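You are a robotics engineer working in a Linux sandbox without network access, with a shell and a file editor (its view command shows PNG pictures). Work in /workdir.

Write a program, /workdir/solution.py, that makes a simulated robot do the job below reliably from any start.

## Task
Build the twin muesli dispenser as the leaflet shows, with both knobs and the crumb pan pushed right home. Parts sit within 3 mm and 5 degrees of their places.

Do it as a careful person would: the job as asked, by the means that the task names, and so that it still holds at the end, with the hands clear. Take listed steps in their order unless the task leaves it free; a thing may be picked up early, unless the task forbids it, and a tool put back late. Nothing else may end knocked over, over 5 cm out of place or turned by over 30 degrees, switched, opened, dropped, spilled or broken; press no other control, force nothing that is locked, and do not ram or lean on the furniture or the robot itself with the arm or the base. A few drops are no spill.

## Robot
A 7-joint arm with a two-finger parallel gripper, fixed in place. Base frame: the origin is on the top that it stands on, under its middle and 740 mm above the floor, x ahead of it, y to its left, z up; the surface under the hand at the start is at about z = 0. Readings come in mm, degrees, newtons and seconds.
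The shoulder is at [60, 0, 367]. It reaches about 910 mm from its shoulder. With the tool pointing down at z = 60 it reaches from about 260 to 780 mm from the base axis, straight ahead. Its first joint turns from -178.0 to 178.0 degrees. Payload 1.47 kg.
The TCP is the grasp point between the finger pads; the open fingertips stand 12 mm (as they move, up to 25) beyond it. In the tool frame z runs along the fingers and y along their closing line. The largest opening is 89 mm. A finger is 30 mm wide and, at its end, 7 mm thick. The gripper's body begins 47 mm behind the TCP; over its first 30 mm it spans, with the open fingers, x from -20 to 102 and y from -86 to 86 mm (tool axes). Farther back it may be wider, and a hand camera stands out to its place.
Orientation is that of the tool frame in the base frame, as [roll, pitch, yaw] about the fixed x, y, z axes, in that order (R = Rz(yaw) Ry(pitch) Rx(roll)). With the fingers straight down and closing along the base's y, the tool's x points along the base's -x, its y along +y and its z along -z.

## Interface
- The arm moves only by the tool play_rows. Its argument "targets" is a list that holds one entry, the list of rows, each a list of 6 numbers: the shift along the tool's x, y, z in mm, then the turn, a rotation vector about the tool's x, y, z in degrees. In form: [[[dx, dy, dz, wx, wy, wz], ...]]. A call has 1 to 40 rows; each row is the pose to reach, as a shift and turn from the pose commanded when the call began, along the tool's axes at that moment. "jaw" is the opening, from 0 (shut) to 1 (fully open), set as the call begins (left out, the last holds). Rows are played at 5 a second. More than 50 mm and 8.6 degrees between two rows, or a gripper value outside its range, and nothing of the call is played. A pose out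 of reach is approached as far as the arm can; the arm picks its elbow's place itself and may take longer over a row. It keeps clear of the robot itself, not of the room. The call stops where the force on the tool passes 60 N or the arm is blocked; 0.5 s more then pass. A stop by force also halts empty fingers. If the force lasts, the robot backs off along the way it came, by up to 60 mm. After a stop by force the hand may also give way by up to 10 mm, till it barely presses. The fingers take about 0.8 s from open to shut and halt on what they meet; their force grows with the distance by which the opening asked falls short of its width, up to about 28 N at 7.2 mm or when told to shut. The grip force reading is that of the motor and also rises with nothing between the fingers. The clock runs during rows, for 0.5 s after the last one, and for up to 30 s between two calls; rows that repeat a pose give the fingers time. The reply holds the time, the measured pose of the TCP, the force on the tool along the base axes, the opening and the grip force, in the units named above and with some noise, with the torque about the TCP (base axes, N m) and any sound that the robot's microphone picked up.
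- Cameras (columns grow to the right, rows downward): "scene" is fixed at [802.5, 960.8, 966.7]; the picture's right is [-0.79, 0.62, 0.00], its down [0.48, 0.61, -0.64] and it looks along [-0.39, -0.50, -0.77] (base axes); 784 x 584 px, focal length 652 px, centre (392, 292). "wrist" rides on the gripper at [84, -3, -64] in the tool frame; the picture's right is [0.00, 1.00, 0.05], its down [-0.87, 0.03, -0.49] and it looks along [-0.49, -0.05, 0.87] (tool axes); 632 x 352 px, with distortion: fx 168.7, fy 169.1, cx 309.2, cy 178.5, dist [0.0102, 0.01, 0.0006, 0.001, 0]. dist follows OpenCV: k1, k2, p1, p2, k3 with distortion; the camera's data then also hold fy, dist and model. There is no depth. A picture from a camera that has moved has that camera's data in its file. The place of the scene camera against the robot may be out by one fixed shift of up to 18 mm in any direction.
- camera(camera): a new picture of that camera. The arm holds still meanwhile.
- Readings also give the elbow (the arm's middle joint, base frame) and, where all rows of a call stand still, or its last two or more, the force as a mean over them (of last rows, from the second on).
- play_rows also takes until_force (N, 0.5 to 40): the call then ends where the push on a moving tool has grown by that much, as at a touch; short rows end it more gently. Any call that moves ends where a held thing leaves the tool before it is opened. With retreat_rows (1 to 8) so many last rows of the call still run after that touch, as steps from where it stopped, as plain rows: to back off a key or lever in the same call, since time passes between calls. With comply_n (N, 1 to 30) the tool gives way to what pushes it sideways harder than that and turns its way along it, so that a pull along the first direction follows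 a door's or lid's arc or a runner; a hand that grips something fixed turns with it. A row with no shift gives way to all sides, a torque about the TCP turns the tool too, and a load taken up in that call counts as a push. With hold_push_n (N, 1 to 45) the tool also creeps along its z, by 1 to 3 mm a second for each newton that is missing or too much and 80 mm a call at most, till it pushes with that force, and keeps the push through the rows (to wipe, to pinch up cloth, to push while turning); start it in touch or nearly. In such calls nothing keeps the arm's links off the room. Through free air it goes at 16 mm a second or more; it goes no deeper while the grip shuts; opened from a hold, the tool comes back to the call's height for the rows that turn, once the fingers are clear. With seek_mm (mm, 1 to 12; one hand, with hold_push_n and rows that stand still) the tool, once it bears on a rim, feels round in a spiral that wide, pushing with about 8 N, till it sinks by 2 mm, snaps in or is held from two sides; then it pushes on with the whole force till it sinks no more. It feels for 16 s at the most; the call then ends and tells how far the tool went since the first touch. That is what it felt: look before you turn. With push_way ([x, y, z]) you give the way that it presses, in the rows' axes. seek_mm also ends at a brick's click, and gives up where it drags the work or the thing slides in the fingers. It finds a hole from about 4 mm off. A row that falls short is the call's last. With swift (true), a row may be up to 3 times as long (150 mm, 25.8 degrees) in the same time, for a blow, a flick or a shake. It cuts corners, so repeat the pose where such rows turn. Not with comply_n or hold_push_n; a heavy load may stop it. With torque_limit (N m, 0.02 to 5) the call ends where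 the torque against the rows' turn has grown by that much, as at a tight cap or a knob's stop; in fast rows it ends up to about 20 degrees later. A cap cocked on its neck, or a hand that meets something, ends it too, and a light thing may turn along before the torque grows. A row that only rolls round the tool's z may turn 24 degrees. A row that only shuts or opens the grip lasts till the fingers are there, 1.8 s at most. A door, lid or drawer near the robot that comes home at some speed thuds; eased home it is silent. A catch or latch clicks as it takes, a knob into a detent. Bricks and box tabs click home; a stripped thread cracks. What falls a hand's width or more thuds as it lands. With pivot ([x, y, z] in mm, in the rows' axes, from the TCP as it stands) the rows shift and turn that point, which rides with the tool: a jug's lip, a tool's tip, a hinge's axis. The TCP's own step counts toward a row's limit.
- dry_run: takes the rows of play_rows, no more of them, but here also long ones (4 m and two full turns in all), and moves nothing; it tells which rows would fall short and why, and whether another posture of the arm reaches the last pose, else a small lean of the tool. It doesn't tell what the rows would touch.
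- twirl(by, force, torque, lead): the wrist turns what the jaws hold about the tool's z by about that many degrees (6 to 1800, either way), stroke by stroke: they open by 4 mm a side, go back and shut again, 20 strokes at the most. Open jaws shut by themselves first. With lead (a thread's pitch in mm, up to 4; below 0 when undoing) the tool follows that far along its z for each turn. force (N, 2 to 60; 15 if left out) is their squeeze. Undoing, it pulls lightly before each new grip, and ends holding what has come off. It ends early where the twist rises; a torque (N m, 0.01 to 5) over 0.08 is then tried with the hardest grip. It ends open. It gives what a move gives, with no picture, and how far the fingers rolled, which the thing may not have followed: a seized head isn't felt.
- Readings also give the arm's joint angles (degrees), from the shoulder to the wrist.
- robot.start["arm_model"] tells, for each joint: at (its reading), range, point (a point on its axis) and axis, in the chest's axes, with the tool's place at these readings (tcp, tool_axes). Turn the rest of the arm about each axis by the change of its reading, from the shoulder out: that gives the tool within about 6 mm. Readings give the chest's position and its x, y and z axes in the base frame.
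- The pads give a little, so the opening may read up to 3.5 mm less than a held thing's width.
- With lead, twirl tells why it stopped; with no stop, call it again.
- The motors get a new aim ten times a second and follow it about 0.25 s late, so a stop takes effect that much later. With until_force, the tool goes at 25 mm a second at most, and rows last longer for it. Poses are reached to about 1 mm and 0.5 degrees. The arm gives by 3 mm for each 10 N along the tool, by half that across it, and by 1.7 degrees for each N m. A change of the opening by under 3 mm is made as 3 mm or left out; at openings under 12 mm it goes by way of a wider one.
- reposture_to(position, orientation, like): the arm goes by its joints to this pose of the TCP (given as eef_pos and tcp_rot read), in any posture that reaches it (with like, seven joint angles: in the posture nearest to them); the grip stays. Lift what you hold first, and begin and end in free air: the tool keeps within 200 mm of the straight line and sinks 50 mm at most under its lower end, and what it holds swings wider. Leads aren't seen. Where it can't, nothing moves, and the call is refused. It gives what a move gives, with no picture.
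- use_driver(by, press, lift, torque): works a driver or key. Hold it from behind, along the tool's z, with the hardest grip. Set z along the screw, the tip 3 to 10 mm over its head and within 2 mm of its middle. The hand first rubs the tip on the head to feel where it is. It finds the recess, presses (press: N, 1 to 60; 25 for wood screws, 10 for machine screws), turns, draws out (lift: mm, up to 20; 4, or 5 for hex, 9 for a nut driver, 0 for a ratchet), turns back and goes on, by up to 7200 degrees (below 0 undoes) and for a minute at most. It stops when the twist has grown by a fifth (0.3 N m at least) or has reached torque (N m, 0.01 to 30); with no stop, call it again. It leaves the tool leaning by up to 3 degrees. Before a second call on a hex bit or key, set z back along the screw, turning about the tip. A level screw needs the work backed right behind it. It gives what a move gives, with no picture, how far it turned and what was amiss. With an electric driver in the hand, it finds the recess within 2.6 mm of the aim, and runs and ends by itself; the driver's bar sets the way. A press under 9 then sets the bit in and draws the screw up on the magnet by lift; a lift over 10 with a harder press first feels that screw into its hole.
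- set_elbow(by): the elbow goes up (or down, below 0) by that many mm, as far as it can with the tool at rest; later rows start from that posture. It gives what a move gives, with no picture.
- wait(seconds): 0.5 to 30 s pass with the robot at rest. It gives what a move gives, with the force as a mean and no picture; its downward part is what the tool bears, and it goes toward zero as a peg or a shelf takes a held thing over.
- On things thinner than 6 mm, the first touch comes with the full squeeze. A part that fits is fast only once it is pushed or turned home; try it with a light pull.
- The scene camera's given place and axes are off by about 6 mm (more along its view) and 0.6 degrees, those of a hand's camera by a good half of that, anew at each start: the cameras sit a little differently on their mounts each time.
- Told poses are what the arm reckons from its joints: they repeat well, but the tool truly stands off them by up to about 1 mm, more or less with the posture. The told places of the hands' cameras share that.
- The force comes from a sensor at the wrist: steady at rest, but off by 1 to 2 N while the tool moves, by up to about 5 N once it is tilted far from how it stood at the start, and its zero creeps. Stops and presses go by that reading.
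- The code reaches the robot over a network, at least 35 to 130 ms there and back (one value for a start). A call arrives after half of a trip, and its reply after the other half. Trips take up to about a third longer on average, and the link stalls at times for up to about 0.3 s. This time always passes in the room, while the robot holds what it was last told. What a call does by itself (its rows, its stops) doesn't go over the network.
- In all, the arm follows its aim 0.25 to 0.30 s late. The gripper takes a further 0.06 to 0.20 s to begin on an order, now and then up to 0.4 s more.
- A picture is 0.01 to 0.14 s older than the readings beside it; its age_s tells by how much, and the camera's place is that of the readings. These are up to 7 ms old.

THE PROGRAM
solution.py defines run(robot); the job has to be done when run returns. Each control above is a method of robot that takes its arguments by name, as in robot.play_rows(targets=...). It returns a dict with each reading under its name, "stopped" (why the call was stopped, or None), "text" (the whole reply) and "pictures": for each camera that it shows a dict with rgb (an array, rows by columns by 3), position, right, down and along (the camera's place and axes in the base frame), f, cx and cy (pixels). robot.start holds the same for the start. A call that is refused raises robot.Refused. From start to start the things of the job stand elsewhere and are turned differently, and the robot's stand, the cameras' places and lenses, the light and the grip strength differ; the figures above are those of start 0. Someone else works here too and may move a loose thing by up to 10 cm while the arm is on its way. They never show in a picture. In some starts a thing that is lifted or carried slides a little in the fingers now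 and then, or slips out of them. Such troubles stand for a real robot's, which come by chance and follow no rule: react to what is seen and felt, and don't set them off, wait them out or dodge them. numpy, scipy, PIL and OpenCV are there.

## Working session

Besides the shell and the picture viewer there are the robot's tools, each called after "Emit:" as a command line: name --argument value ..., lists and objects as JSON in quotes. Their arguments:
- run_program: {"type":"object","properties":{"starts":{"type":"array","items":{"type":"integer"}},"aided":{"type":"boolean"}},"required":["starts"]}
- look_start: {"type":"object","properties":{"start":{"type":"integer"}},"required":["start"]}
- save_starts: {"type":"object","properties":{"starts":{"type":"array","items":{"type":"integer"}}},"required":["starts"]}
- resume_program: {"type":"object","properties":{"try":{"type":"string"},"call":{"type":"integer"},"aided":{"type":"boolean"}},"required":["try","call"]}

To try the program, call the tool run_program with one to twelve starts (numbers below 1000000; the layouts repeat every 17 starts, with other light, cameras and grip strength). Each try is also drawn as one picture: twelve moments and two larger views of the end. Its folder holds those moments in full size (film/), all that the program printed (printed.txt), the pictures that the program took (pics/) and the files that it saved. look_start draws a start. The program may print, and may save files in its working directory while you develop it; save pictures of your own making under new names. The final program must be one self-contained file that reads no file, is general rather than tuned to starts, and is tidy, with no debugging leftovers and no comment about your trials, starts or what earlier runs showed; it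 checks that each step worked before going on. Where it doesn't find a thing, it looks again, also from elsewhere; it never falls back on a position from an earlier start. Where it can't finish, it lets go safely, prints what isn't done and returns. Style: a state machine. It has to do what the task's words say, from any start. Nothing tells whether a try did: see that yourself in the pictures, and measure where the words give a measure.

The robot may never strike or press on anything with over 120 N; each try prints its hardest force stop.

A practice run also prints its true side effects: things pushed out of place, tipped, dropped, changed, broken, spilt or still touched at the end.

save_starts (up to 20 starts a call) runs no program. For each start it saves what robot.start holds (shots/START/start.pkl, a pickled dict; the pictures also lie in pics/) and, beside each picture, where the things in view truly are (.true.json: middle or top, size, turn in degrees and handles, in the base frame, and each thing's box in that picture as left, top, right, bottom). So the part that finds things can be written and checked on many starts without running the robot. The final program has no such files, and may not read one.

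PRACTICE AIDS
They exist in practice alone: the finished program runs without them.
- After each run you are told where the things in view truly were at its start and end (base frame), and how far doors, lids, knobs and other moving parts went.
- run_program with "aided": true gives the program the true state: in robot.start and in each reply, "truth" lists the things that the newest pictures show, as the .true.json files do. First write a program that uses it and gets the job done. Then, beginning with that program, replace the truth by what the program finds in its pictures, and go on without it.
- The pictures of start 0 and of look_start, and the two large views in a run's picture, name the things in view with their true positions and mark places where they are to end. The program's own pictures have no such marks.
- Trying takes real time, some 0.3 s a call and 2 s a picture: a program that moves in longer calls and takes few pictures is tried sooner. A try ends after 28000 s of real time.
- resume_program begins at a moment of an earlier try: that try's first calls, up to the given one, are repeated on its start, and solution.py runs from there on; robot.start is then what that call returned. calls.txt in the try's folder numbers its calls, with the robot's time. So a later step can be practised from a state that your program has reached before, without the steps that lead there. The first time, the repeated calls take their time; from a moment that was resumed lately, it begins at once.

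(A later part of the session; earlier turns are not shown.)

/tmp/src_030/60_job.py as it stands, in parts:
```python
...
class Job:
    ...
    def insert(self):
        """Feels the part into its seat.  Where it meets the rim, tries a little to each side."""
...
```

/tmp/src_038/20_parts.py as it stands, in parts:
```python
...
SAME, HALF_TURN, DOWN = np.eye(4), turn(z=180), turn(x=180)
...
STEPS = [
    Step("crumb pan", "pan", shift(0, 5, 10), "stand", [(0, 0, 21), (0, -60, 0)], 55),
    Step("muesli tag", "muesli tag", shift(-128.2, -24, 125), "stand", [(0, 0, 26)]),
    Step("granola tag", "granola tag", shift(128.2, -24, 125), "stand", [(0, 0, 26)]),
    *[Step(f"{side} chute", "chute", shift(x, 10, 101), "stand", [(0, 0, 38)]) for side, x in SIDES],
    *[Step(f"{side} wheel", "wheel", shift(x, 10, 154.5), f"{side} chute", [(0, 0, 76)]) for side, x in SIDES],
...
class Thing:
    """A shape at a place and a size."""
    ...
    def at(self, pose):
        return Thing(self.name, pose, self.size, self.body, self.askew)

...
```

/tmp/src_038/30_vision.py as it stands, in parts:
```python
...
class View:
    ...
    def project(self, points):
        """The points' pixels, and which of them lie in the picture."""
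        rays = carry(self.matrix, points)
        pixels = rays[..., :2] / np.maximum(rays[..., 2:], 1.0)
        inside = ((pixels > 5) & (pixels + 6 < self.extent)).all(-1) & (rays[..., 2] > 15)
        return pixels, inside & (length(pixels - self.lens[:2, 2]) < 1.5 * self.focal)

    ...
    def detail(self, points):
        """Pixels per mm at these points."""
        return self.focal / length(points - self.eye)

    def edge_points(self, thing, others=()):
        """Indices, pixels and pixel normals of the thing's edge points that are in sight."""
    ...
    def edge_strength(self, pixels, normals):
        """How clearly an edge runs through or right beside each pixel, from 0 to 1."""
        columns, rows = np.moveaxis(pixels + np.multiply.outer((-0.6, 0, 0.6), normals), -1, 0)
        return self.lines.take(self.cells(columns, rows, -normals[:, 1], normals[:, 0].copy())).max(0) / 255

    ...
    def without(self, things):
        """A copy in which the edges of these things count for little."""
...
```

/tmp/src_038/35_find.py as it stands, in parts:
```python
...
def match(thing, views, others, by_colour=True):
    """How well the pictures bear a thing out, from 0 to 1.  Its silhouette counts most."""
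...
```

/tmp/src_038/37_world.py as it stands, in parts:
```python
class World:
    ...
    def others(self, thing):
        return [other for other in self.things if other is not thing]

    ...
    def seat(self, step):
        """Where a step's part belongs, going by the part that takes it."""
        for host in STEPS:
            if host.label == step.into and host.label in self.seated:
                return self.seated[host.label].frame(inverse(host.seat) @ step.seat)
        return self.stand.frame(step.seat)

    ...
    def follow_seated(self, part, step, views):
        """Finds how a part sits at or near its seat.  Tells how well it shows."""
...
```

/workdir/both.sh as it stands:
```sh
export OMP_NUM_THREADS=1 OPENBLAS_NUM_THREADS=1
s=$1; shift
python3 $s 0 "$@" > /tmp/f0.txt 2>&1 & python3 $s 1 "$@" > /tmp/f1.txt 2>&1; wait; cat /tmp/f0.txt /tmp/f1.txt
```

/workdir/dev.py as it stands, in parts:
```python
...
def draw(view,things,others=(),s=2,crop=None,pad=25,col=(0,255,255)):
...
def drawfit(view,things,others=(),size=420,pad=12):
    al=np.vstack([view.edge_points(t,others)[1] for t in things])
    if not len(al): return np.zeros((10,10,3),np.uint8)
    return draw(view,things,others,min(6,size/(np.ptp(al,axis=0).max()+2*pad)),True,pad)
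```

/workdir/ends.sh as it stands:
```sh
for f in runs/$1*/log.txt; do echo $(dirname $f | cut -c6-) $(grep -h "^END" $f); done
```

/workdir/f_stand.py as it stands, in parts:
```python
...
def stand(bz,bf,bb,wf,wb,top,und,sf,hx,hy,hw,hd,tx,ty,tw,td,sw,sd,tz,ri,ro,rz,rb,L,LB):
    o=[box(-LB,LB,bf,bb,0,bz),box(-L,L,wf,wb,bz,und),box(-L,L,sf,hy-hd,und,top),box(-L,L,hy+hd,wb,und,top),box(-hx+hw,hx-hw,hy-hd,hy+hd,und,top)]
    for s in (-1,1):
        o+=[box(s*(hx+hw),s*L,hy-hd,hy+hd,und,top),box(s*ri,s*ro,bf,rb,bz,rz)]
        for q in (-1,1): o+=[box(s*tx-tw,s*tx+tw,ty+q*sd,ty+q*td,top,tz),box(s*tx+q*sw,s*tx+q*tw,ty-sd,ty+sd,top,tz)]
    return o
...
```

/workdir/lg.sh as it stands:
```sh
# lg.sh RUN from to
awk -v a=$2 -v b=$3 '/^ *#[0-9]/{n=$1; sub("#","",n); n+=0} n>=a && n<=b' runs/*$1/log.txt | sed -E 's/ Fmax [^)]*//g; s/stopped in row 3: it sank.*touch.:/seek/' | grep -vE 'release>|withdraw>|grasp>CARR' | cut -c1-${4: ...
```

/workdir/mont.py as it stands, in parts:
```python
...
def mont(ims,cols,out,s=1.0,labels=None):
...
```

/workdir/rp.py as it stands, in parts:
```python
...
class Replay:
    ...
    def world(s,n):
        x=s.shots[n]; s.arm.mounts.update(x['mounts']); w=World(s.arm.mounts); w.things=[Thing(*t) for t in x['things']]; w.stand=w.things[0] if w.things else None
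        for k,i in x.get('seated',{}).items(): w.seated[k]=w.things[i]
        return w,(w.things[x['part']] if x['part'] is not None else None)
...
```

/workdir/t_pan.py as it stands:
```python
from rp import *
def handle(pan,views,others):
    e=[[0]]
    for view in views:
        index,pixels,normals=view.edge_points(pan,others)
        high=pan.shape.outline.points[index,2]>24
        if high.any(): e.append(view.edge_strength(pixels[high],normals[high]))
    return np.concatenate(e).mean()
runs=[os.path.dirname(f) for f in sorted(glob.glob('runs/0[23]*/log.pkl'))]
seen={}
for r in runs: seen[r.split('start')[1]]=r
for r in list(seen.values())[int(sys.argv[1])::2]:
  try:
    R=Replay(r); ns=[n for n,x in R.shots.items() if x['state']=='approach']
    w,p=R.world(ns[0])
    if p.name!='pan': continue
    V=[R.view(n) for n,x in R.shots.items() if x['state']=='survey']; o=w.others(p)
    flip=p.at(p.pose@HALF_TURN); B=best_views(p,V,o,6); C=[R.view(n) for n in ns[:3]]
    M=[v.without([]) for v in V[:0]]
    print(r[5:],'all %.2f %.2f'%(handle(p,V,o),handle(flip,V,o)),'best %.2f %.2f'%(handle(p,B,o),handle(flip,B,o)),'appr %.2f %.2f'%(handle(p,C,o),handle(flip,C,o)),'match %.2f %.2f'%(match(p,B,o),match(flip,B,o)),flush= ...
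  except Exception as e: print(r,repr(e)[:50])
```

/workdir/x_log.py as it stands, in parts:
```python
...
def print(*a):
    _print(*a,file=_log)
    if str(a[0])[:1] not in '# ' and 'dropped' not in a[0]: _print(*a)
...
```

```bash
cd /workdir && export OMP_NUM_THREADS=1 OPENBLAS_NUM_THREADS=1 && python3 - <<'E'
s=open('t_pan.py').read()
a=s.index('def handle'); b=s.index('runs=[')
s=s[:a]+'''def handle(pan,views,others):
    e=[[0.25]*10]
    for view in views:
        index,pixels,normals=view.edge_points(pan,others)
        high=pan.shape.outline.points[index,2]>17
        if high.any() and not high.all():
            high&=cKDTree(pixels[~high]).query(pixels)[0]>3+view.detail(pan.middle)
        if high.any(): e.append(view.edge_strength(pixels[high],normals[high]))
    return np.concatenate(e).mean()
'''+s[b:]
open('t_pan.py','w').write(s)
E
sh both.sh t_pan.py | grep -v Index | awk '{printf "%s %s %s|%s %s|%s %s;  ", substr($1,10),$3,$4,$6,$7,$9,$10} NR%3==0{print ""}'
```

```text
0 0.51 0.20|0.49 0.29|0.77 0.14;  5 0.57 0.07|0.56 0.09|0.61 0.22;  34 0.59 0.13|0.54 0.13|0.47 0.07;  
38 0.62 0.17|0.59 0.16|0.66 0.07;  42 0.52 0.18|0.55 0.22|0.25 0.17;  47 0.52 0.36|0.51 0.33|0.68 0.20;  
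40 0.55 0.15|0.63 0.13|0.55 0.13;  44 0.51 0.18|0.50 0.16|0.35 0.03;  53 0.48 0.20|0.49 0.22|0.50 0.24;  
58 0.38 0.14|0.43 0.08|0.43 0.04;  66 0.52 0.22|0.47 0.23|0.38 0.06;  45 0.61 0.24|0.60 0.20|0.74 0.06;  
54 0.40 0.15|0.34 0.15|0.60 0.12;  57 0.57 0.28|0.64 0.38|0.21 0.13;  60 0.63 0.18|0.63 0.24|0.52 0.04;  
63 0.57 0.16|0.57 0.16|0.62 0.07;  71 0.44 0.01|0.48 0.02|0.47 0.02;  76 0.49 0.20|0.55 0.24|0.48 0.08;  
68 0.59 0.17|0.67 0.17|0.46 0.04;  70 0.54 0.20|0.50 0.19|0.49 0.19;  3 0.33 0.15|0.26 0.06|0.54 0.05;  
7 0.59 0.19|0.56 0.25|0.81 0.03;  37 0.55 0.16|0.53 0.13|0.34 0.16;  39 0.51 0.23|0.50 0.20|0.25 0.04;  
46 0.58 0.09|0.60 0.11|0.25 0.05;  48 0.46 0.10|0.44 0.15|0.64 0.03;  50 0.60 0.19|0.57 0.35|0.61 0.26;  
43 0.49 0.26|0.48 0.31|0.60 0.03;  52 0.46 0.16|0.46 0.17|0.21 0.03;  56 0.56 0.18|0.55 0.26|0.44 0.09;  
62 0.49 0.17|0.47 0.19|0.40 0.04;  51 0.56 0.20|0.54 0.14|0.77 0.04;  55 0.45 0.23|0.41 0.24|0.54 0.06;  
59 0.60 0.11|0.65 0.11|0.75 0.06;  61 0.53 0.13|0.55 0.08|0.66 0.06;  65 0.53 0.18|0.56 0.21|0.44 0.04;  
72 0.49 0.15|0.44 0.21|0.18 0.07;  81 0.42 0.35|0.35 0.32|0.26 0.16;  69 0.50 0.19|0.48 0.18|0.41 0.03;  
98 0.49 0.45|0.33 0.44|0.72 0.40;  
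```

```bash
cd /workdir && export OMP_NUM_THREADS=1 OPENBLAS_NUM_THREADS=1 && cat > /tmp/t3.py <<'E'
import sys; sys.path.insert(0,'/workdir')
from rp import *
R=Replay('038_start98'); w,p=R.world(58)
flip=p.at(p.pose@HALF_TURN); ims=[];L=[]
for t in (p,flip):
  for n in (58,59,61):
    ims.append(drawfit(R.view(n),[t],w.others(p),450)); L.append(n)
mont(ims,3,'v/a.png',labels=L)
E
python3 /tmp/t3.py
```

```text
(no output)
```

View /workdir/v/a.png

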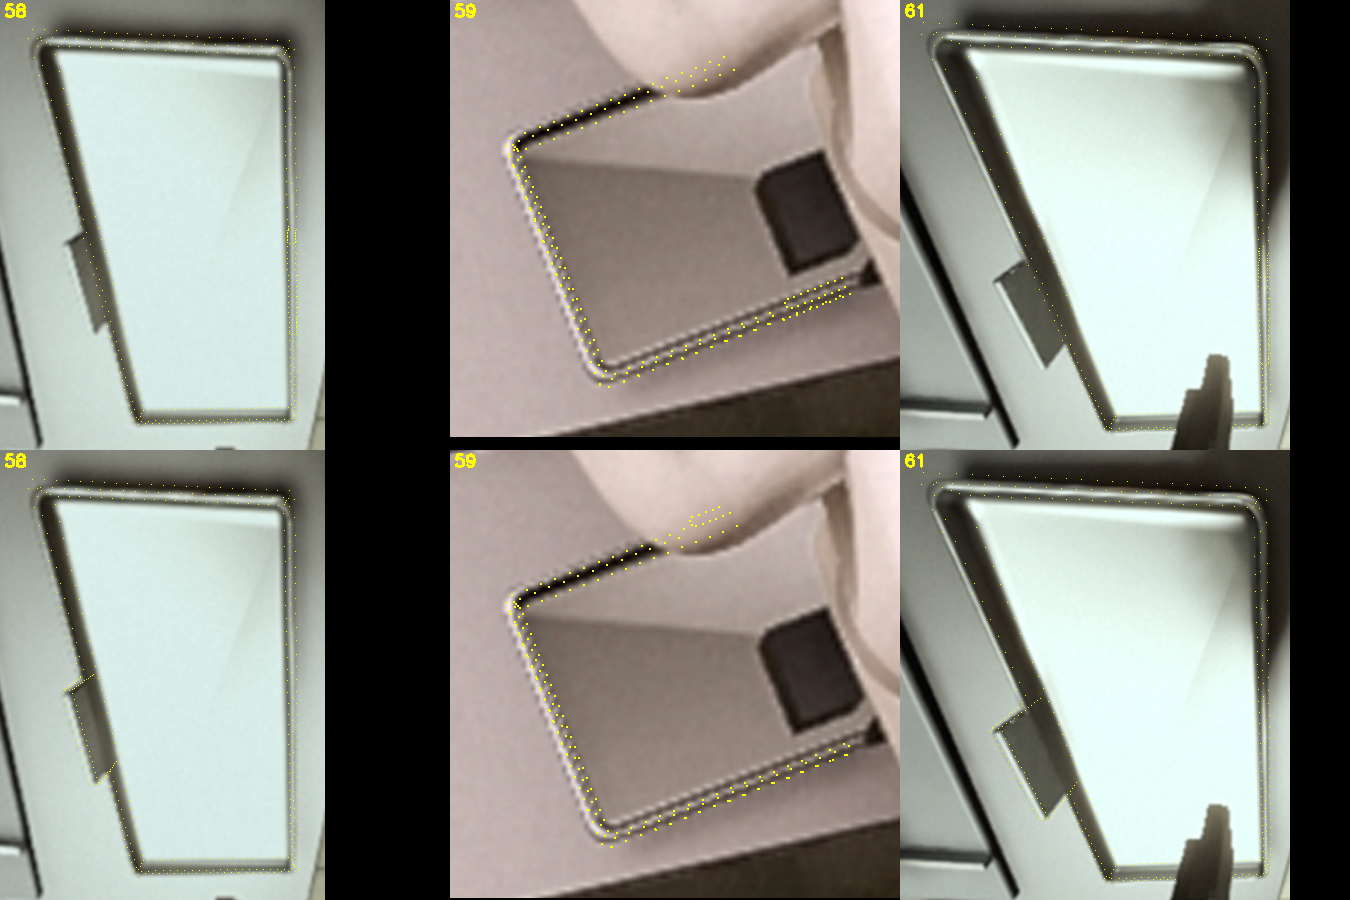

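```bash
cd /workdir && export OMP_NUM_THREADS=1 OPENBLAS_NUM_THREADS=1 && python3 - <<'E'
s=open('t_pan.py').read()
a=s.index('def handle'); b=s.index('runs=[')
s=s[:a]+'''def handle(pan,views,others):
    e=[[0.25]*10]; points=pan.shape.outline.points
    for view in views:
        _,pixels,normals=view.edge_points(pan,others)
        clear=cKDTree(view.project(pan.world(points[points[:,2]<15]))[0]).query(pixels)[0]>2.5+2*view.detail(pan.middle)
        if clear.any(): e.append(view.edge_strength(pixels[clear],normals[clear]))
    return np.concatenate(e).mean()
'''+s[b:]
open('t_pan.py','w').write(s)
E
sh both.sh t_pan.py | grep -v Index | awk '{printf "%s %s %s|%s %s|%s %s;  ", substr($1,10),$3,$4,$6,$7,$9,$10} NR%3==0{print ""}'
```

```text
0 0.51 0.18|0.51 0.22|0.25 0.16;  5 0.62 0.10|0.66 0.10|0.25 0.23;  34 0.56 0.14|0.51 0.11|0.43 0.07;  
38 0.56 0.28|0.57 0.31|0.25 0.08;  42 0.57 0.14|0.62 0.19|0.25 0.08;  47 0.35 0.29|0.31 0.20|0.25 0.10;  
40 0.62 0.07|0.68 0.06|0.25 0.14;  44 0.46 0.11|0.47 0.06|0.15 0.03;  53 0.39 0.26|0.41 0.16|0.18 0.30;  
58 0.40 0.20|0.40 0.14|0.25 0.05;  66 0.49 0.19|0.49 0.24|0.25 0.06;  45 0.61 0.12|0.60 0.11|0.25 0.05;  
54 0.23 0.06|0.24 0.08|0.25 0.04;  57 0.62 0.14|0.66 0.11|0.25 0.05;  60 0.67 0.11|0.64 0.10|0.25 0.05;  
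63 0.67 0.10|0.64 0.12|0.25 0.05;  71 0.31 0.01|0.33 0.02|0.43 0.02;  76 0.60 0.14|0.60 0.21|0.25 0.06;  
68 0.68 0.14|0.73 0.11|0.25 0.04;  70 0.54 0.33|0.50 0.32|0.29 0.24;  3 0.27 0.05|0.19 0.05|0.25 0.05;  
7 0.55 0.10|0.55 0.13|0.25 0.03;  37 0.38 0.03|0.33 0.03|0.25 0.03;  39 0.58 0.19|0.53 0.12|0.25 0.06;  
46 0.57 0.12|0.62 0.11|0.25 0.06;  48 0.52 0.08|0.49 0.10|0.25 0.03;  50 0.63 0.17|0.62 0.23|0.19 0.30;  
43 0.51 0.16|0.55 0.18|0.25 0.04;  52 0.52 0.11|0.53 0.10|0.13 0.04;  56 0.60 0.15|0.58 0.11|0.25 0.04;  
62 0.53 0.09|0.47 0.11|0.25 0.04;  51 0.63 0.16|0.63 0.14|0.25 0.04;  55 0.44 0.11|0.44 0.16|0.25 0.07;  
59 0.66 0.10|0.67 0.10|0.25 0.06;  61 0.58 0.09|0.57 0.07|0.25 0.06;  65 0.57 0.09|0.63 0.08|0.25 0.04;  
72 0.53 0.15|0.49 0.25|0.25 0.07;  81 0.34 0.31|0.35 0.30|0.25 0.09;  69 0.55 0.13|0.54 0.10|0.21 0.04;  
98 0.45 0.30|0.21 0.34|0.25 0.38;  
```

```bash
cd /workdir && export OMP_NUM_THREADS=1 OPENBLAS_NUM_THREADS=1 && cat > /tmp/t3.py <<'E'
import sys; sys.path.insert(0,'/workdir')
from rp import *
R=Replay('038_start98'); ns=[n for n in R.shots if 565<n<=576]; w,p=R.world(ns[-1]); step=STEPS[5]
ims=[];L=[]
print([t for t in R.shots[576]['truth'] if t['name'] in('paddle wheel','chute')],p.at(w.seat(step)).middle,p.middle,w.seated['left chute'].middle)
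for t in (p,p.at(w.seat(step))):
  for n in ns[:5]:
    ims.append(drawfit(R.view(n),[t],w.others(p),300)); L.append(n)
mont(ims,5,'v/a.png',labels=L)
E
python3 /tmp/t3.py; grep -h -B8 "check>" runs/03[4-8]*/log.txt | grep -E "== |check>" | grep -A1 "wheel" | grep -o "seated\[[^]]*\]" | tr '\n' ' '
```

```text
[{'name': 'chute', 'centre': [329.0, -45.0, 147.0], 'size': [58.0, 48.0, 98.0], 'yaw': -130.0, 'tilt': 0, 'foot_top_z': [98.0, 196.0]}, {'name': 'paddle wheel', 'centre': [268.0, -186.0, 14.0], 'size': [47.0, 42.0, 58.0], 'yaw': 46.0, 'tilt': 90, 'foot_top_z': [-7.0, 35.0]}, {'name': 'chute', 'centre': [420.0, 63.0, 147.0], 'size': [58.0, 48.0, 98.0], 'yaw': -130.0, 'tilt': 0, 'foot_top_z': [98.0, 196.0]}, {'name': 'paddle wheel', 'centre': [329.0, -45.0, 154.0], 'size': [47.0, 42.0, 58.0], 'yaw': 50.0, 'tilt': 90, 'foot_top_z': [133.0, 175.0]}] [327.66 -45.35 152.92] [330.11 -44.31 155.99] [327.66 -45.35 146.2 ]
seated[2.2,-0.8,2.3,0,-0.4,0.1|49] seated[1.4,-0.9,5.3,0.9,12,0.8|51] seated[0.4,-0.2,1.3,0.9,0.5,-0.4|54] seated[-1.7,0.5,1.6,0,-1.1,-0.8|47] seated[0.3,0.5,0.9,0.6,2.6,-0.1|58] seated[0.7,-0.1,1.2,0,1.8,-0.3|55] seated[0.7,0.5,1.3,-0.2,-0.5,0.1|39] seated[1.5,-2.1,2.5,0.5,-0.1,0.1|51] seated[0.9,-0.7,1.3,0.5,-0.4,-0.1|53] seated[0.1,0.3,1,-0.2,0.9,0|51] seated[0.2,-0.6,0.6,0.1,0.2,0.3|50] seated[1.9,0.8,0.9,0.4,0.1,-0.2|56] seated[1.9,0.1,1.2,-0.1,-0.1,0.3|58] seated[0.4,0.4,1.6,-0.4,2,0.2|57] seated[1.3,-0.2,2.4,0.3,0.9,-0.2|51] seated[-0.1,-0.1,1,0.2,1,0.3|52] seated[-0.4,0.7,0.2,0.7,0.8,-0.3|52] seated[1.6,0.5,2.5,-0.3,0.1,-0.4|59] seated[0.3,-0.7,0.2,0.3,1.1,-1.2|56] seated[0.3,0.6,1.5,0,0.8,-0.1|56] seated[-0.3,-0.3,2.6,-0.1,0.3,-0.3|54] seated[1.2,0,2.3,-0.1,-0.4,0.1|52] seated[0.3,-0.6,0.1,-0.7,1.1,-1.4|49] seated[0.8,-0.2,0.8,0,1,-0.1|52] seated[0.5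,0.1,0.4,0.2,1,0.7|49] seated[2.4,-1.2,3.1,-0.4,-1.6,-1|58] seated[1.8,-1.2,2.8,0.3,-2.3,-1.5|62] seated[2.4,0,3.8,0.4,-17,0.4|56] seated[1.3,-0.6,3.5,0.3,-4.5,-0.9|59] 
```

View /workdir/v/a.png

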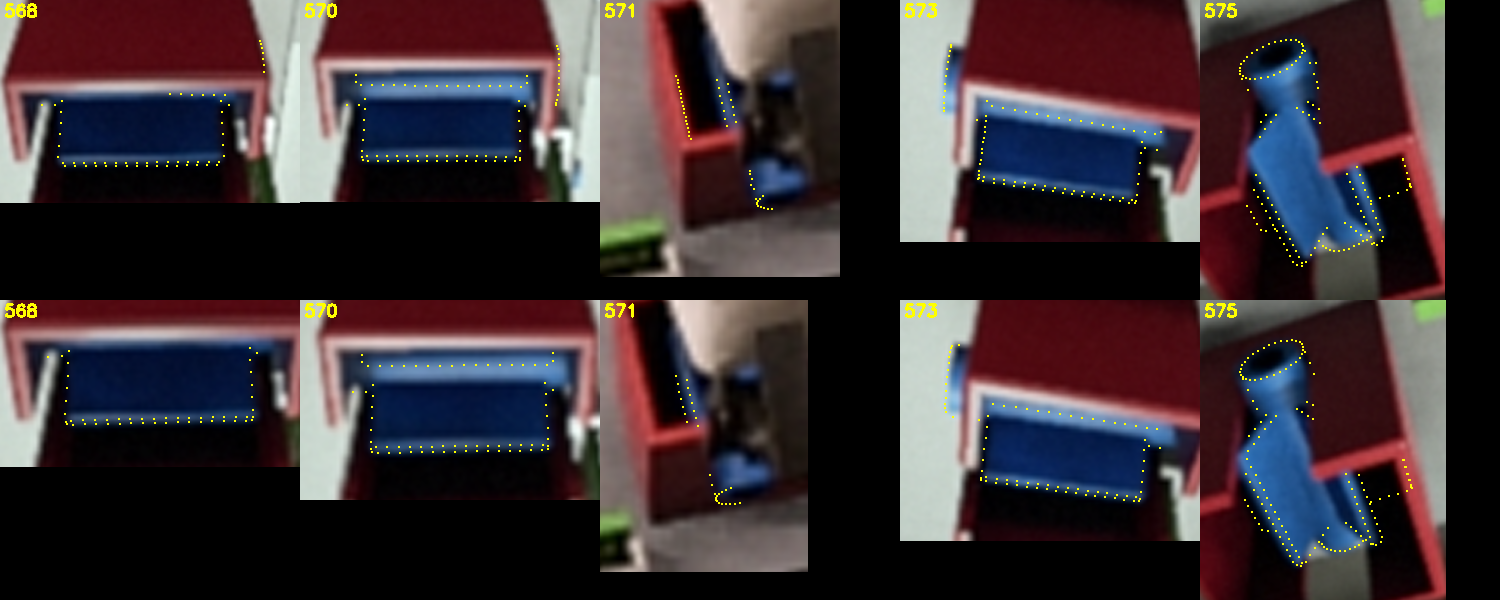

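```bash
cd /workdir && grep -nE "park|CARRY|APPROACH|CHOOSE|hopper" runs/038_start76/log.txt | cut -c1-150; sh lg.sh 038_start76 134 175 260
```

```text
12:#123 choose>APPR == park hopper cost 61 w48 lean 21,15  cpu28
17:CARRY: the held thing left the tool; the commanded pose is now the measured one
19:#173 search>CHOO wheel:2mm|47 muesli tag:1mm|45 granola tag:1mm|22 hopper:1mm|50 missing []  cpu181
20:#173 choose>APPR == park lid cost 50 w22 lean 45,45  cpu118
22:APPROACH: something has been moved
67:#455 choose>APPR == park wheel cost 34 w44 lean 15,15  cpu7
110:#683 choose>APPR == right hopper cost 2 w3 lean 0,0 
119:CHOOSE: there is no way to take the hopper
121:#767 search>CHOO wheel:2mm|49 hopper:1mm|47 knob:2mm|47 knob:1mm|49 hopper:1mm|49 missing []  cpu202
123:CHOOSE: there is no way to take the hopper
125:#808 search>CHOO wheel:2mm|49 hopper:1mm|47 knob:2mm|47 knob:1mm|49 missing []  cpu217
127:CHOOSE: there is no way to take the hopper
129:#842 search>CHOO wheel:2mm|49 hopper:1mm|47 knob:2mm|47 knob:1mm|49 missing []  cpu215
131:Not fitted: left hopper, left lid, right lid
#137 approach>GRAS  hopp[-0.3,0.2,0|46] hopp[-0.3,-0.5,-0.1|38] hopp[-0.2,-0.2,0|31] cpu14
    #141 reposture_to the held thing left the tool; the commanded pose is now the measured o  F [-0.2, -1.8, 0.5]
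#141 carry>None  
CARRY: the held thing left the tool; the commanded pose is now the measured one
#142 recover>SEAR  
#173 search>CHOO wheel:2mm|47 muesli tag:1mm|45 granola tag:1mm|22 hopper:1mm|50 missing []  cpu181
#173 choose>APPR == park lid cost 50 w22 lean 45,45  cpu118
```

View /workdir/runs/038_start76/film.png

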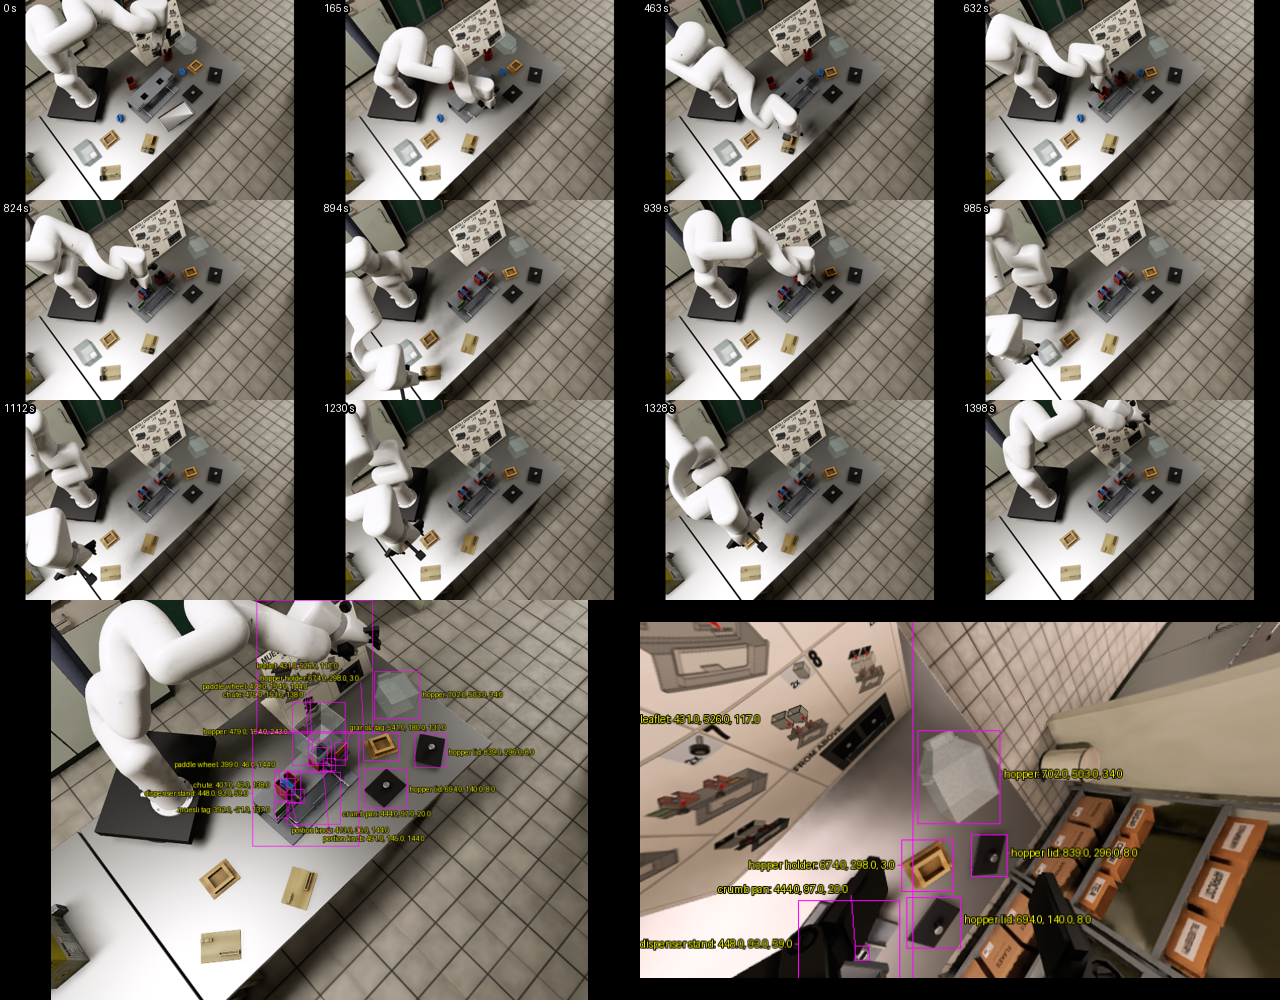

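```bash
cd /workdir && for f in runs/0[23]*/log.txt; do grep -A4 "park hopper" $f | grep -E "park|grasp|carry" | cut -c1-130 | sed "s|^|$(dirname $f | cut -c6-) |"; done; sed -n 1,60p src/25_robot.py; sed -n 136,143p runs/038_start76/calls.txt | cut -c1-250
```

```text
024_start42 #630 choose>APPR == park hopper cost 69 w48 lean 21,15  cpu19
024_start42 #645 grasp>None gap 68.1 
024_start42 #647 choose>APPR == park hopper cost 70 w48 lean 15,0  cpu19
024_start42 #662 grasp>None gap 68.1 
024_start42 #664 choose>APPR == park hopper cost 73 w48 lean 15,0  cpu19
024_start42 #675 grasp>None gap 67.6 
024_start42 #677 choose>APPR == park hopper cost 77 w48 lean 21,15  cpu20
024_start42 #692 grasp>None gap 68.9 
024_start42 #694 choose>APPR == park hopper cost 67 w48 lean 15,0  cpu19
024_start42 #709 grasp>None gap 68.1 
024_start42 #711 choose>APPR == park hopper cost 69 w48 lean 21,15  cpu19
024_start42 #723 grasp>None gap 68.1 
024_start42 #725 choose>APPR == park hopper cost 71 w48 lean 15,0  cpu21
024_start42 #740 grasp>None gap 68.1 
024_start42 #742 choose>APPR == park hopper cost 63 w48 lean 15,0  cpu19
024_start42 #756 grasp>None gap 68.1 
024_start47 #151 choose>APPR == park hopper cost 21 w40 lean 0,0  cpu12
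024_start47 #164 grasp>CARR gap 40.3 
024_start47 #170 carry>INSE  held[0,5.3,-0.9|29] held[0,5.2,-0.6|26]
026_start42 #649 choose>APPR == park hopper cost 69 w48 lean 21,15  cpu39
026_start42 #664 choose>APPR == park hopper cost 21 w38 lean 0,0  cpu63
026_start42 #668 choose>APPR == park hopper cost 65 w48 lean 15,0  cpu38
026_start42 #683 grasp>CARR gap 55.1 
026_start42 #692 carry>INSE  held[0,0,0|27] held[0,-0.1,-0.3|26]
031_start53 #750 choose>APPR == park hopper cost 25 w47 lean 10,0  cpu24
031_start53 #766 grasp>CARR gap 46.8 
031_start53 #772 carry>LOWE  held[0,0,0.1|42] stand[0,0.1,0.1|70] held[0,0.6,0.1|48] stand[0,0.1,0|66]
037_start76 #135 choose>APPR == park hopper cost 61 w48 lean 21,15  cpu25
037_start76 #149 grasp>CARR gap 48.0 
037_start76 #154 carry>None  held[-1,5.9,-7.3|15] stand[-0.2,-0.2,-0.1|66]
037_start76 #194 choose>APPR == park hopper cost 23 w38 lean 0,0  cpu62
038_start76 #123 choose>APPR == park hopper cost 61 w48 lean 21,15  cpu28
038_start76 #140 grasp>CARR gap 47.5 
038_start76 #141 carry>None  
# --------------------------------------------------------------------------
# The robot's own shape and kinematics
# --------------------------------------------------------------------------

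WIDEST = 88.8


def fingertip(gap):
    """How far the fingertips stand beyond the TCP at this opening."""
    return np.sqrt(55**2 - (gap / 2 - 8.95) ** 2) - 30.04


def finger_solids(gap):
    tip, half, solids = fingertip(gap), gap / 2, []
    for side in (-1, 1):
        for half_x, start, end, inner, outer in ((16, 41, 0, 0.9, 6.9), (8, 48, 8, 6.9, 13.9)):
            plate = loft(*[oblong(half_x, (start - end) / 2, side * (half + y), 4) for y in (inner, outer)])
            solids.append(plate[:, [0, 2, 1]] + (0, 0, tip - (start + end) / 2))
    return solids


@functools.lru_cache(maxsize=None)
def hand_body(gap, lens=None):
    """The gripper, with room to spare except on the fingers; with `lens`, its fittings too."""
    tip, half, solids = fingertip(gap), gap / 2, finger_solids(gap)
    out, back = np.interp(gap, (0, 44, 89), (54, 75, 88)), np.interp(gap, (0, 44, 89), (-41, -52, -72))
    links = [(13, -76), (half + 3, tip - 42), (half + 17, tip - 39), (half + 35, tip - 57),
             (out, back + 7), (out, back - 12), (44, -100)]
    solids += [np.array([(x, side * y, z) for y, z in links for x in (-16.5, 16.5)]) for side in (-1, 1)]
    solids += [loft(oblong(28, 42, -46), oblong(39, 54, -95), oblong(39, 54, -155)),
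               loft(circle(44, -155, 8), oblong(20, 56, -160), oblong(20, 56, -185), circle(46, -290, 8))]
    if lens:
        solids += [box(-62, -28, -19, 19, -130, -77), box(-12, 31, -18, 18, -42, 8) + lens,
                   loft(box(-5, 15, -10, 10, -42, -20) + lens, box(30, 42, -10, 10, -135, -110))]
    return Body(solids)


@functools.lru_cache(maxsize=None)
def hand_skin(gap, lens):
    return hand_body(gap, lens).skin(18)


def rod(a, b, radius):
    ball = unit(np.array([p for p in itertools.product((-1.0, 0, 1), repeat=3) if any(p)])) * radius
    return loft(ball + a, ball + b)


PEDESTAL = Thing("pedestal", SAME, body=Body(
    [box(-140, 147, -134, 213, 65, 101), loft(circle(46, 100, 8), circle(46, 900, 8)) + (-100, 170, 0)]))


class Chain:
    """The arm's kinematics.  Its methods take any number of postures at once."""

    def __init__(self, start):
        model, chest = start["arm_model"], placed(start["chest position"], start["chest axes"])
        self.zero, self.tool = np.array(model["at"]), chest @ placed(model["tcp"], model["tool_axes"])
        self.low, self.high = np.transpose(model["range"]) + [[5], [-5]]
        self.points = carry(chest, model["point"])
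        self.axes = unit(np.array(model["axis"]) @ chest[:3, :3].T)
136 250.9 s camera
137 251.1 s camera
138 256.6 s play_rows
139 258.4 s play_rows
140 260.8 s play_rows
141 262.3 s reposture_to
142 264.1 s play_rows
143 266.7 s play_rows
```

```bash
cd /workdir && export OMP_NUM_THREADS=1 OPENBLAS_NUM_THREADS=1 && python3 rp.py 038_start76 | cut -c300-800; python3 - <<'E'
from rp import *
R=Replay('038_start76'); ns=[n for n,x in R.shots.items() if 123<n<140 and x['cam']=='wrist']
ims=[draw(R.view(n),[R.world(n)[1]],[],2) for n in ns[-1:]]
R=Replay('037_start76'); ims+=[draw(R.view(152),[],[],2)]
mont(ims,1,'v/a.png')
E
```

```text
:appr 127:appr* 129:appr 130:appr* 136:appr 137:appr* 146:sear 148:sear 150:sear 152:sear 155:sear 157:sear 158:sear* 160:sear 162:sear 164:sear 166:sear 167:sear* 170:sear 172:sear 173:sear* 177:appr 178:appr* 182:appr 183:appr* 185:appr 191:appr 197:carr 198:carr* 200:carr 201:carr* 227:stea 249:stea 251:with 253:chec 254:chec* 257:appr 258:appr* 260:appr 263:appr 268:carr 269:carr* 271:carr 272:carr* 309:stea 311:with 313:chec 314:chec* 317:appr 318:appr* 320:appr 326:appr 331:carr 332:carr* 3
```

View /workdir/v/a.png

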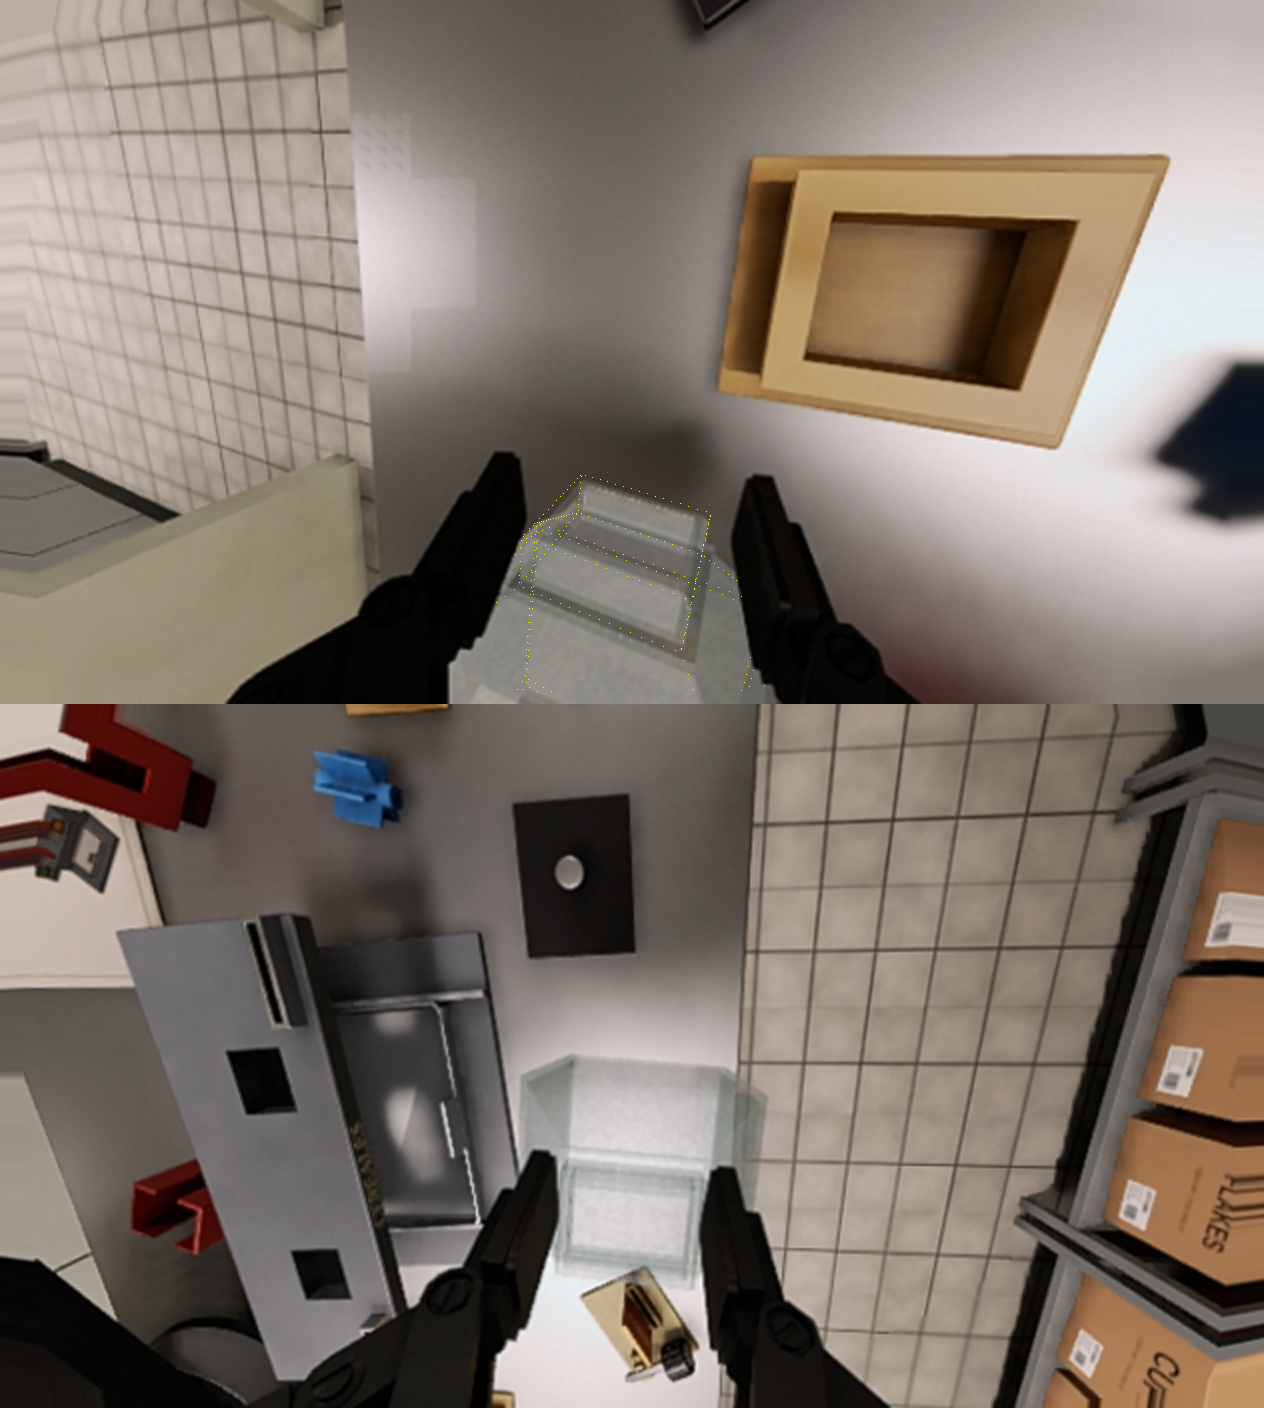

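```bash
cd /workdir && for r in 035_start59 036_start76 036_start81; do grep -A5 "== .* hopper" runs/$r/log.txt | grep -E "==|grasp|carry|lower" | cut -c1-170 | head -12 | sed "s|^|$r |"; done
```

```text
036_start76 #669 choose>APPR == right hopper cost 2 w3 lean 0,0 
036_start76 #685 grasp>CARR gap 2.8 
036_start76 #691 carry>None  held[0,9.3,-1.1|26] stand[-0.1,0.2,0|64]
036_start81 #611 choose>APPR == right hopper cost 1 w3 lean 0,0 
036_start81 #627 grasp>CARR gap 3.2 
036_start81 #634 carry>LOWE  held[0,-0.3,0|37] stand[0.5,-0.5,0|60] held[0,-0.4,0|41] stand[0,0.1,0|58] stand[0.5,0.9,-0.2|60]
036_start81 #650 lower>RELE  creep(11 Fmax 0.4,0.9,5.9) SEEK(-0.6,0,-12) creep(-0.1 Fmax 0.3,0.5,3)
036_start81 #656 choose>APPR == left hopper cost 51 w3 lean 45,45 
036_start81 #671 grasp>CARR gap 3.2 
036_start81 #679 carry>LOWE  held[0,0,-0.1|47] stand[-0.1,0.2,0.3|54] held[-0.6,0.6,0.3|53] stand[0.1,1.1,0.4|53] stand[-0.4,0.9,-0.2|37]
036_start81 #691 lower>RELE  creep(12 Fmax 0.2,0.7,4.7) SEEK(1.8,1,-11)
```

```bash
cd /workdir && export OMP_NUM_THREADS=1 OPENBLAS_NUM_THREADS=1 && cat > t_seat.py <<'E'
from rp import *
from collections import defaultdict
res=defaultdict(lambda:([],[]))
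for r in ['038_start68','038_start69','037_start70','036_start81','036_start71','035_start60'][int(sys.argv[1])::2]:
    R=Replay(r)
    for step in STEPS:
        ns=[n for n,x in R.shots.items() if x['step']==step.label and x['state'] in('check','withdraw','push')][-3:]
        if not ns: continue
        w,p=R.world(ns[-1]); V=[R.view(n) for n in ns]
        if p is None: continue
        w.things.remove(p); g=Thing(step.part,w.seat(step),w.stand.size); M=[v.without(w.things) for v in V]
        w.follow_seated(g,step,M); res[step.part][0].append(round(match(g,M,w.things)*100))
        p.pose=w.seat(step); w.things.append(p); w.seated[step.label]=p; M=[v.without(w.things) for v in V]
        for s in STEPS:
            if s.label not in w.seated and (s.into==step.label or s.part==step.part or step.part=='pan' and s.into=='stand'):
                g=Thing(s.part,w.seat(s),w.stand.size); w.follow_seated(g,s,M); res[s.part][1].append(round(match(g,M,w.things)*100))
for k,(a,b) in res.items(): print(k,sorted(a),'empty',sorted(b))
E
sh both.sh t_seat.py
```

```text
pan [45, 48, 48] empty []
muesli tag [29, 31, 35] empty [0, 2, 3]
granola tag [36, 38, 46] empty [2, 2, 3]
chute [64, 67, 67, 70, 70, 76] empty [0, 0, 0, 1, 1, 1, 1, 1, 1]
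wheel [41, 43, 43, 44, 47, 47] empty [2, 2, 2, 3, 3, 3, 3, 3, 3]
hopper [44, 45, 48, 48, 49, 54] empty [9, 10, 10, 10, 10, 12, 12, 15, 16]
knob [25, 25, 26, 28, 29, 30] empty [2, 2, 2, 2, 2, 2, 4, 4, 5]
lid [46, 46, 46, 55, 56, 58] empty [12, 13, 14, 16, 17, 17, 18, 20, 21]
pan [44, 50, 50] empty []
muesli tag [21, 34, 50] empty [2, 3, 3]
granola tag [39, 46] empty [1, 2, 2]
chute [56, 61, 67, 71] empty [0, 0, 1, 1, 1, 1, 1, 1]
wheel [30, 41, 43, 49] empty [2, 2, 2, 2, 2, 2]
hopper [39, 43, 47, 51] empty [9, 11, 11, 13, 15, 16]
knob [19, 20, 28, 30] empty [1, 2, 3, 3, 5, 7]
lid [55, 57, 58, 60] empty [13, 14, 16, 17, 26, 28]
```

```bash
cd /workdir && export OMP_NUM_THREADS=1 OPENBLAS_NUM_THREADS=1 && cat t_end.py; sh ends.sh 03
```

```text
from rp import *
def hist(run,keys):
    R=Replay(run); last={}
    out={k:[] for k in keys}
    for n,x in R.shots.items():
        T=x['truth'] or []; st=[t for t in T if 'stand' in t['name']]
        if not st or not x['things']: continue
        w,_=R.world(n); S=shift(*st[0]['centre']-w.stand.middle)@w.stand.pose
        for s in STEPS:
            if s.label not in keys: continue
            m=Thing(s.part,w.stand.at(S).frame(s.seat),w.stand.size).middle
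            for t in T:
                if NAMES.get(t['name'],t['name'])==s.part and length(m-t['centre'])<9:
                    k=(tuple(t['centre']),t['tilt'],tuple(st[0]['centre']))
                    if last.get(s.label)!=k: out[s.label].append(f"{n}{x['state'][:3]}-{(x['step'] or '')[:1]}{(x['step'] or ' ').split(' ')[1][:3]}:{((t['centre']-m)@S[:3,:3])[1]:.1f},{t['tilt']}°")
                    last[s.label]=k
    for k,o in out.items(): print(run,k,*o)
if __name__=='__main__':
    for r in sys.argv[2:]: hist(r,[s.label for s in STEPS if any(k in s.label for k in sys.argv[1].split(','))])
030_start52 END mem 913
030_start53 END granola tag[0,-1.6,0;0,6] left hopper[67,0.1,-15;0,-17] right hopper[-64,0.1,-15;0,-17] left lid[451,-182,-130;-30,0] right lid[321,-182,-130;-30,0] mem 904
030_start56 END left wheel[1.1,2.1,-0.5;0,0] right wheel[-1.6,2.4,-0.5;0,0] mem 883
030_start58 END mem 879
030_start62 END mem 811
030_start66 END mem 883
031_start41 END granola tag[-1.2,-0.8,0.3;0,3] left wheel[-0.9,2.5,0.6;0,0] right knob[-131,-0.1,-0.4;0,1] left hopper[-311,77,-165;5,0] right hopper[403,52,-173;-6,0] left lid[-376,-136,-309;-11,0] right lid[369,-125,-309;-87,0] mem 963
031_start45 END right chute[-133,-0.2,-0.2;0,0] left wheel[-169,-46,-133;14,0] right wheel[185,-50,-133;-32,0] left knob[226,-175,-131;72,0] right knob[93,-175,-131;72,0] left hopper[-331,-24,-170;25,0] right hopper[264,122,-178;-51,0] left lid[-317,-229,-317;-3,0] right lid[380,-122,-317;-20,0] mem 844
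031_start53 END mem 944
031_start66 END mem 1042
032_start41
033_start41
034_start51 END right chute[-138,0.1,-0.2;0,0] left wheel[111,269,43;-39,0] right wheel[189,-51,-138;29,0] left knob[-234,-135,-136;83,0] right knob[109,-147,-136;2,0] left hopper[-381,-40,-185;-86,0] right hopper[406,-20,-185;-86,0] left lid[88,-210,-330;-83,0] right lid[-51,-210,-330;-83,0] mem 910
034_start54 END crumb pan[-29,-124,0.2;-1,7] muesli tag[386,-182,-119;-3,0] granola tag[-562,-108,-119;-64,0] left chute[-157,89,-101;-46,0] right chute[219,115,-101;14,0] left wheel[-191,-29,-134;-3,0] right wheel[68,-156,-134;-4,0] left knob[271,-198,-133;7,0] right knob[135,-198,-133;7,0] left hopper[-331,3,-171;30,0] right hopper[407,59,-180;34,0] left lid[-163,-213,-321;26,0] right lid[-298,-213,-321;26,0] mem 1029
034_start55 END mem 963
034_start57 END right wheel[-147,-0.9,0.8;0,0] left knob[-179,-201,-142;-3,0] right knob[-325,-201,-142;-3,0] left hopper[-293,17,-194;36,0] right hopper[419,12,-194;20,0] left lid[338,-156,-345;1,0] right lid[193,-156,-345;1,0] mem 855
035_start54 END mem 1147
035_start59 END mem 1000
035_start60 END mem 1067
035_start61 END mem 1166
035_start63
035_start65
036_start71 END mem 823
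036_start72 END left wheel[2,1.8,0.6;0,0] right wheel[-0.2,2.6,0.6;0,0] mem 828
036_start76 END mem 652
036_start81 END right wheel[-1.3,1.9,0.8;0,0] left lid[-1,-1.1,1.9;0,0] mem 650
037_start68 END crumb pan[0.6,-45,-0.7;-1,0] right wheel[0.4,2.9,0;-1,0] mem 656
037_start69 END muesli tag[0.2,1.3,0.4;0,5] mem 614
037_start70 END mem 787
037_start76 END mem 920
038_start68 END mem 653
038_start69 END mem 631
038_start76 END mem 822
038_start98 END crumb pan[-1.4,-5,-0.2;0,0] muesli tag[1.1,-1.6,0.2;0,6] mem 812
```

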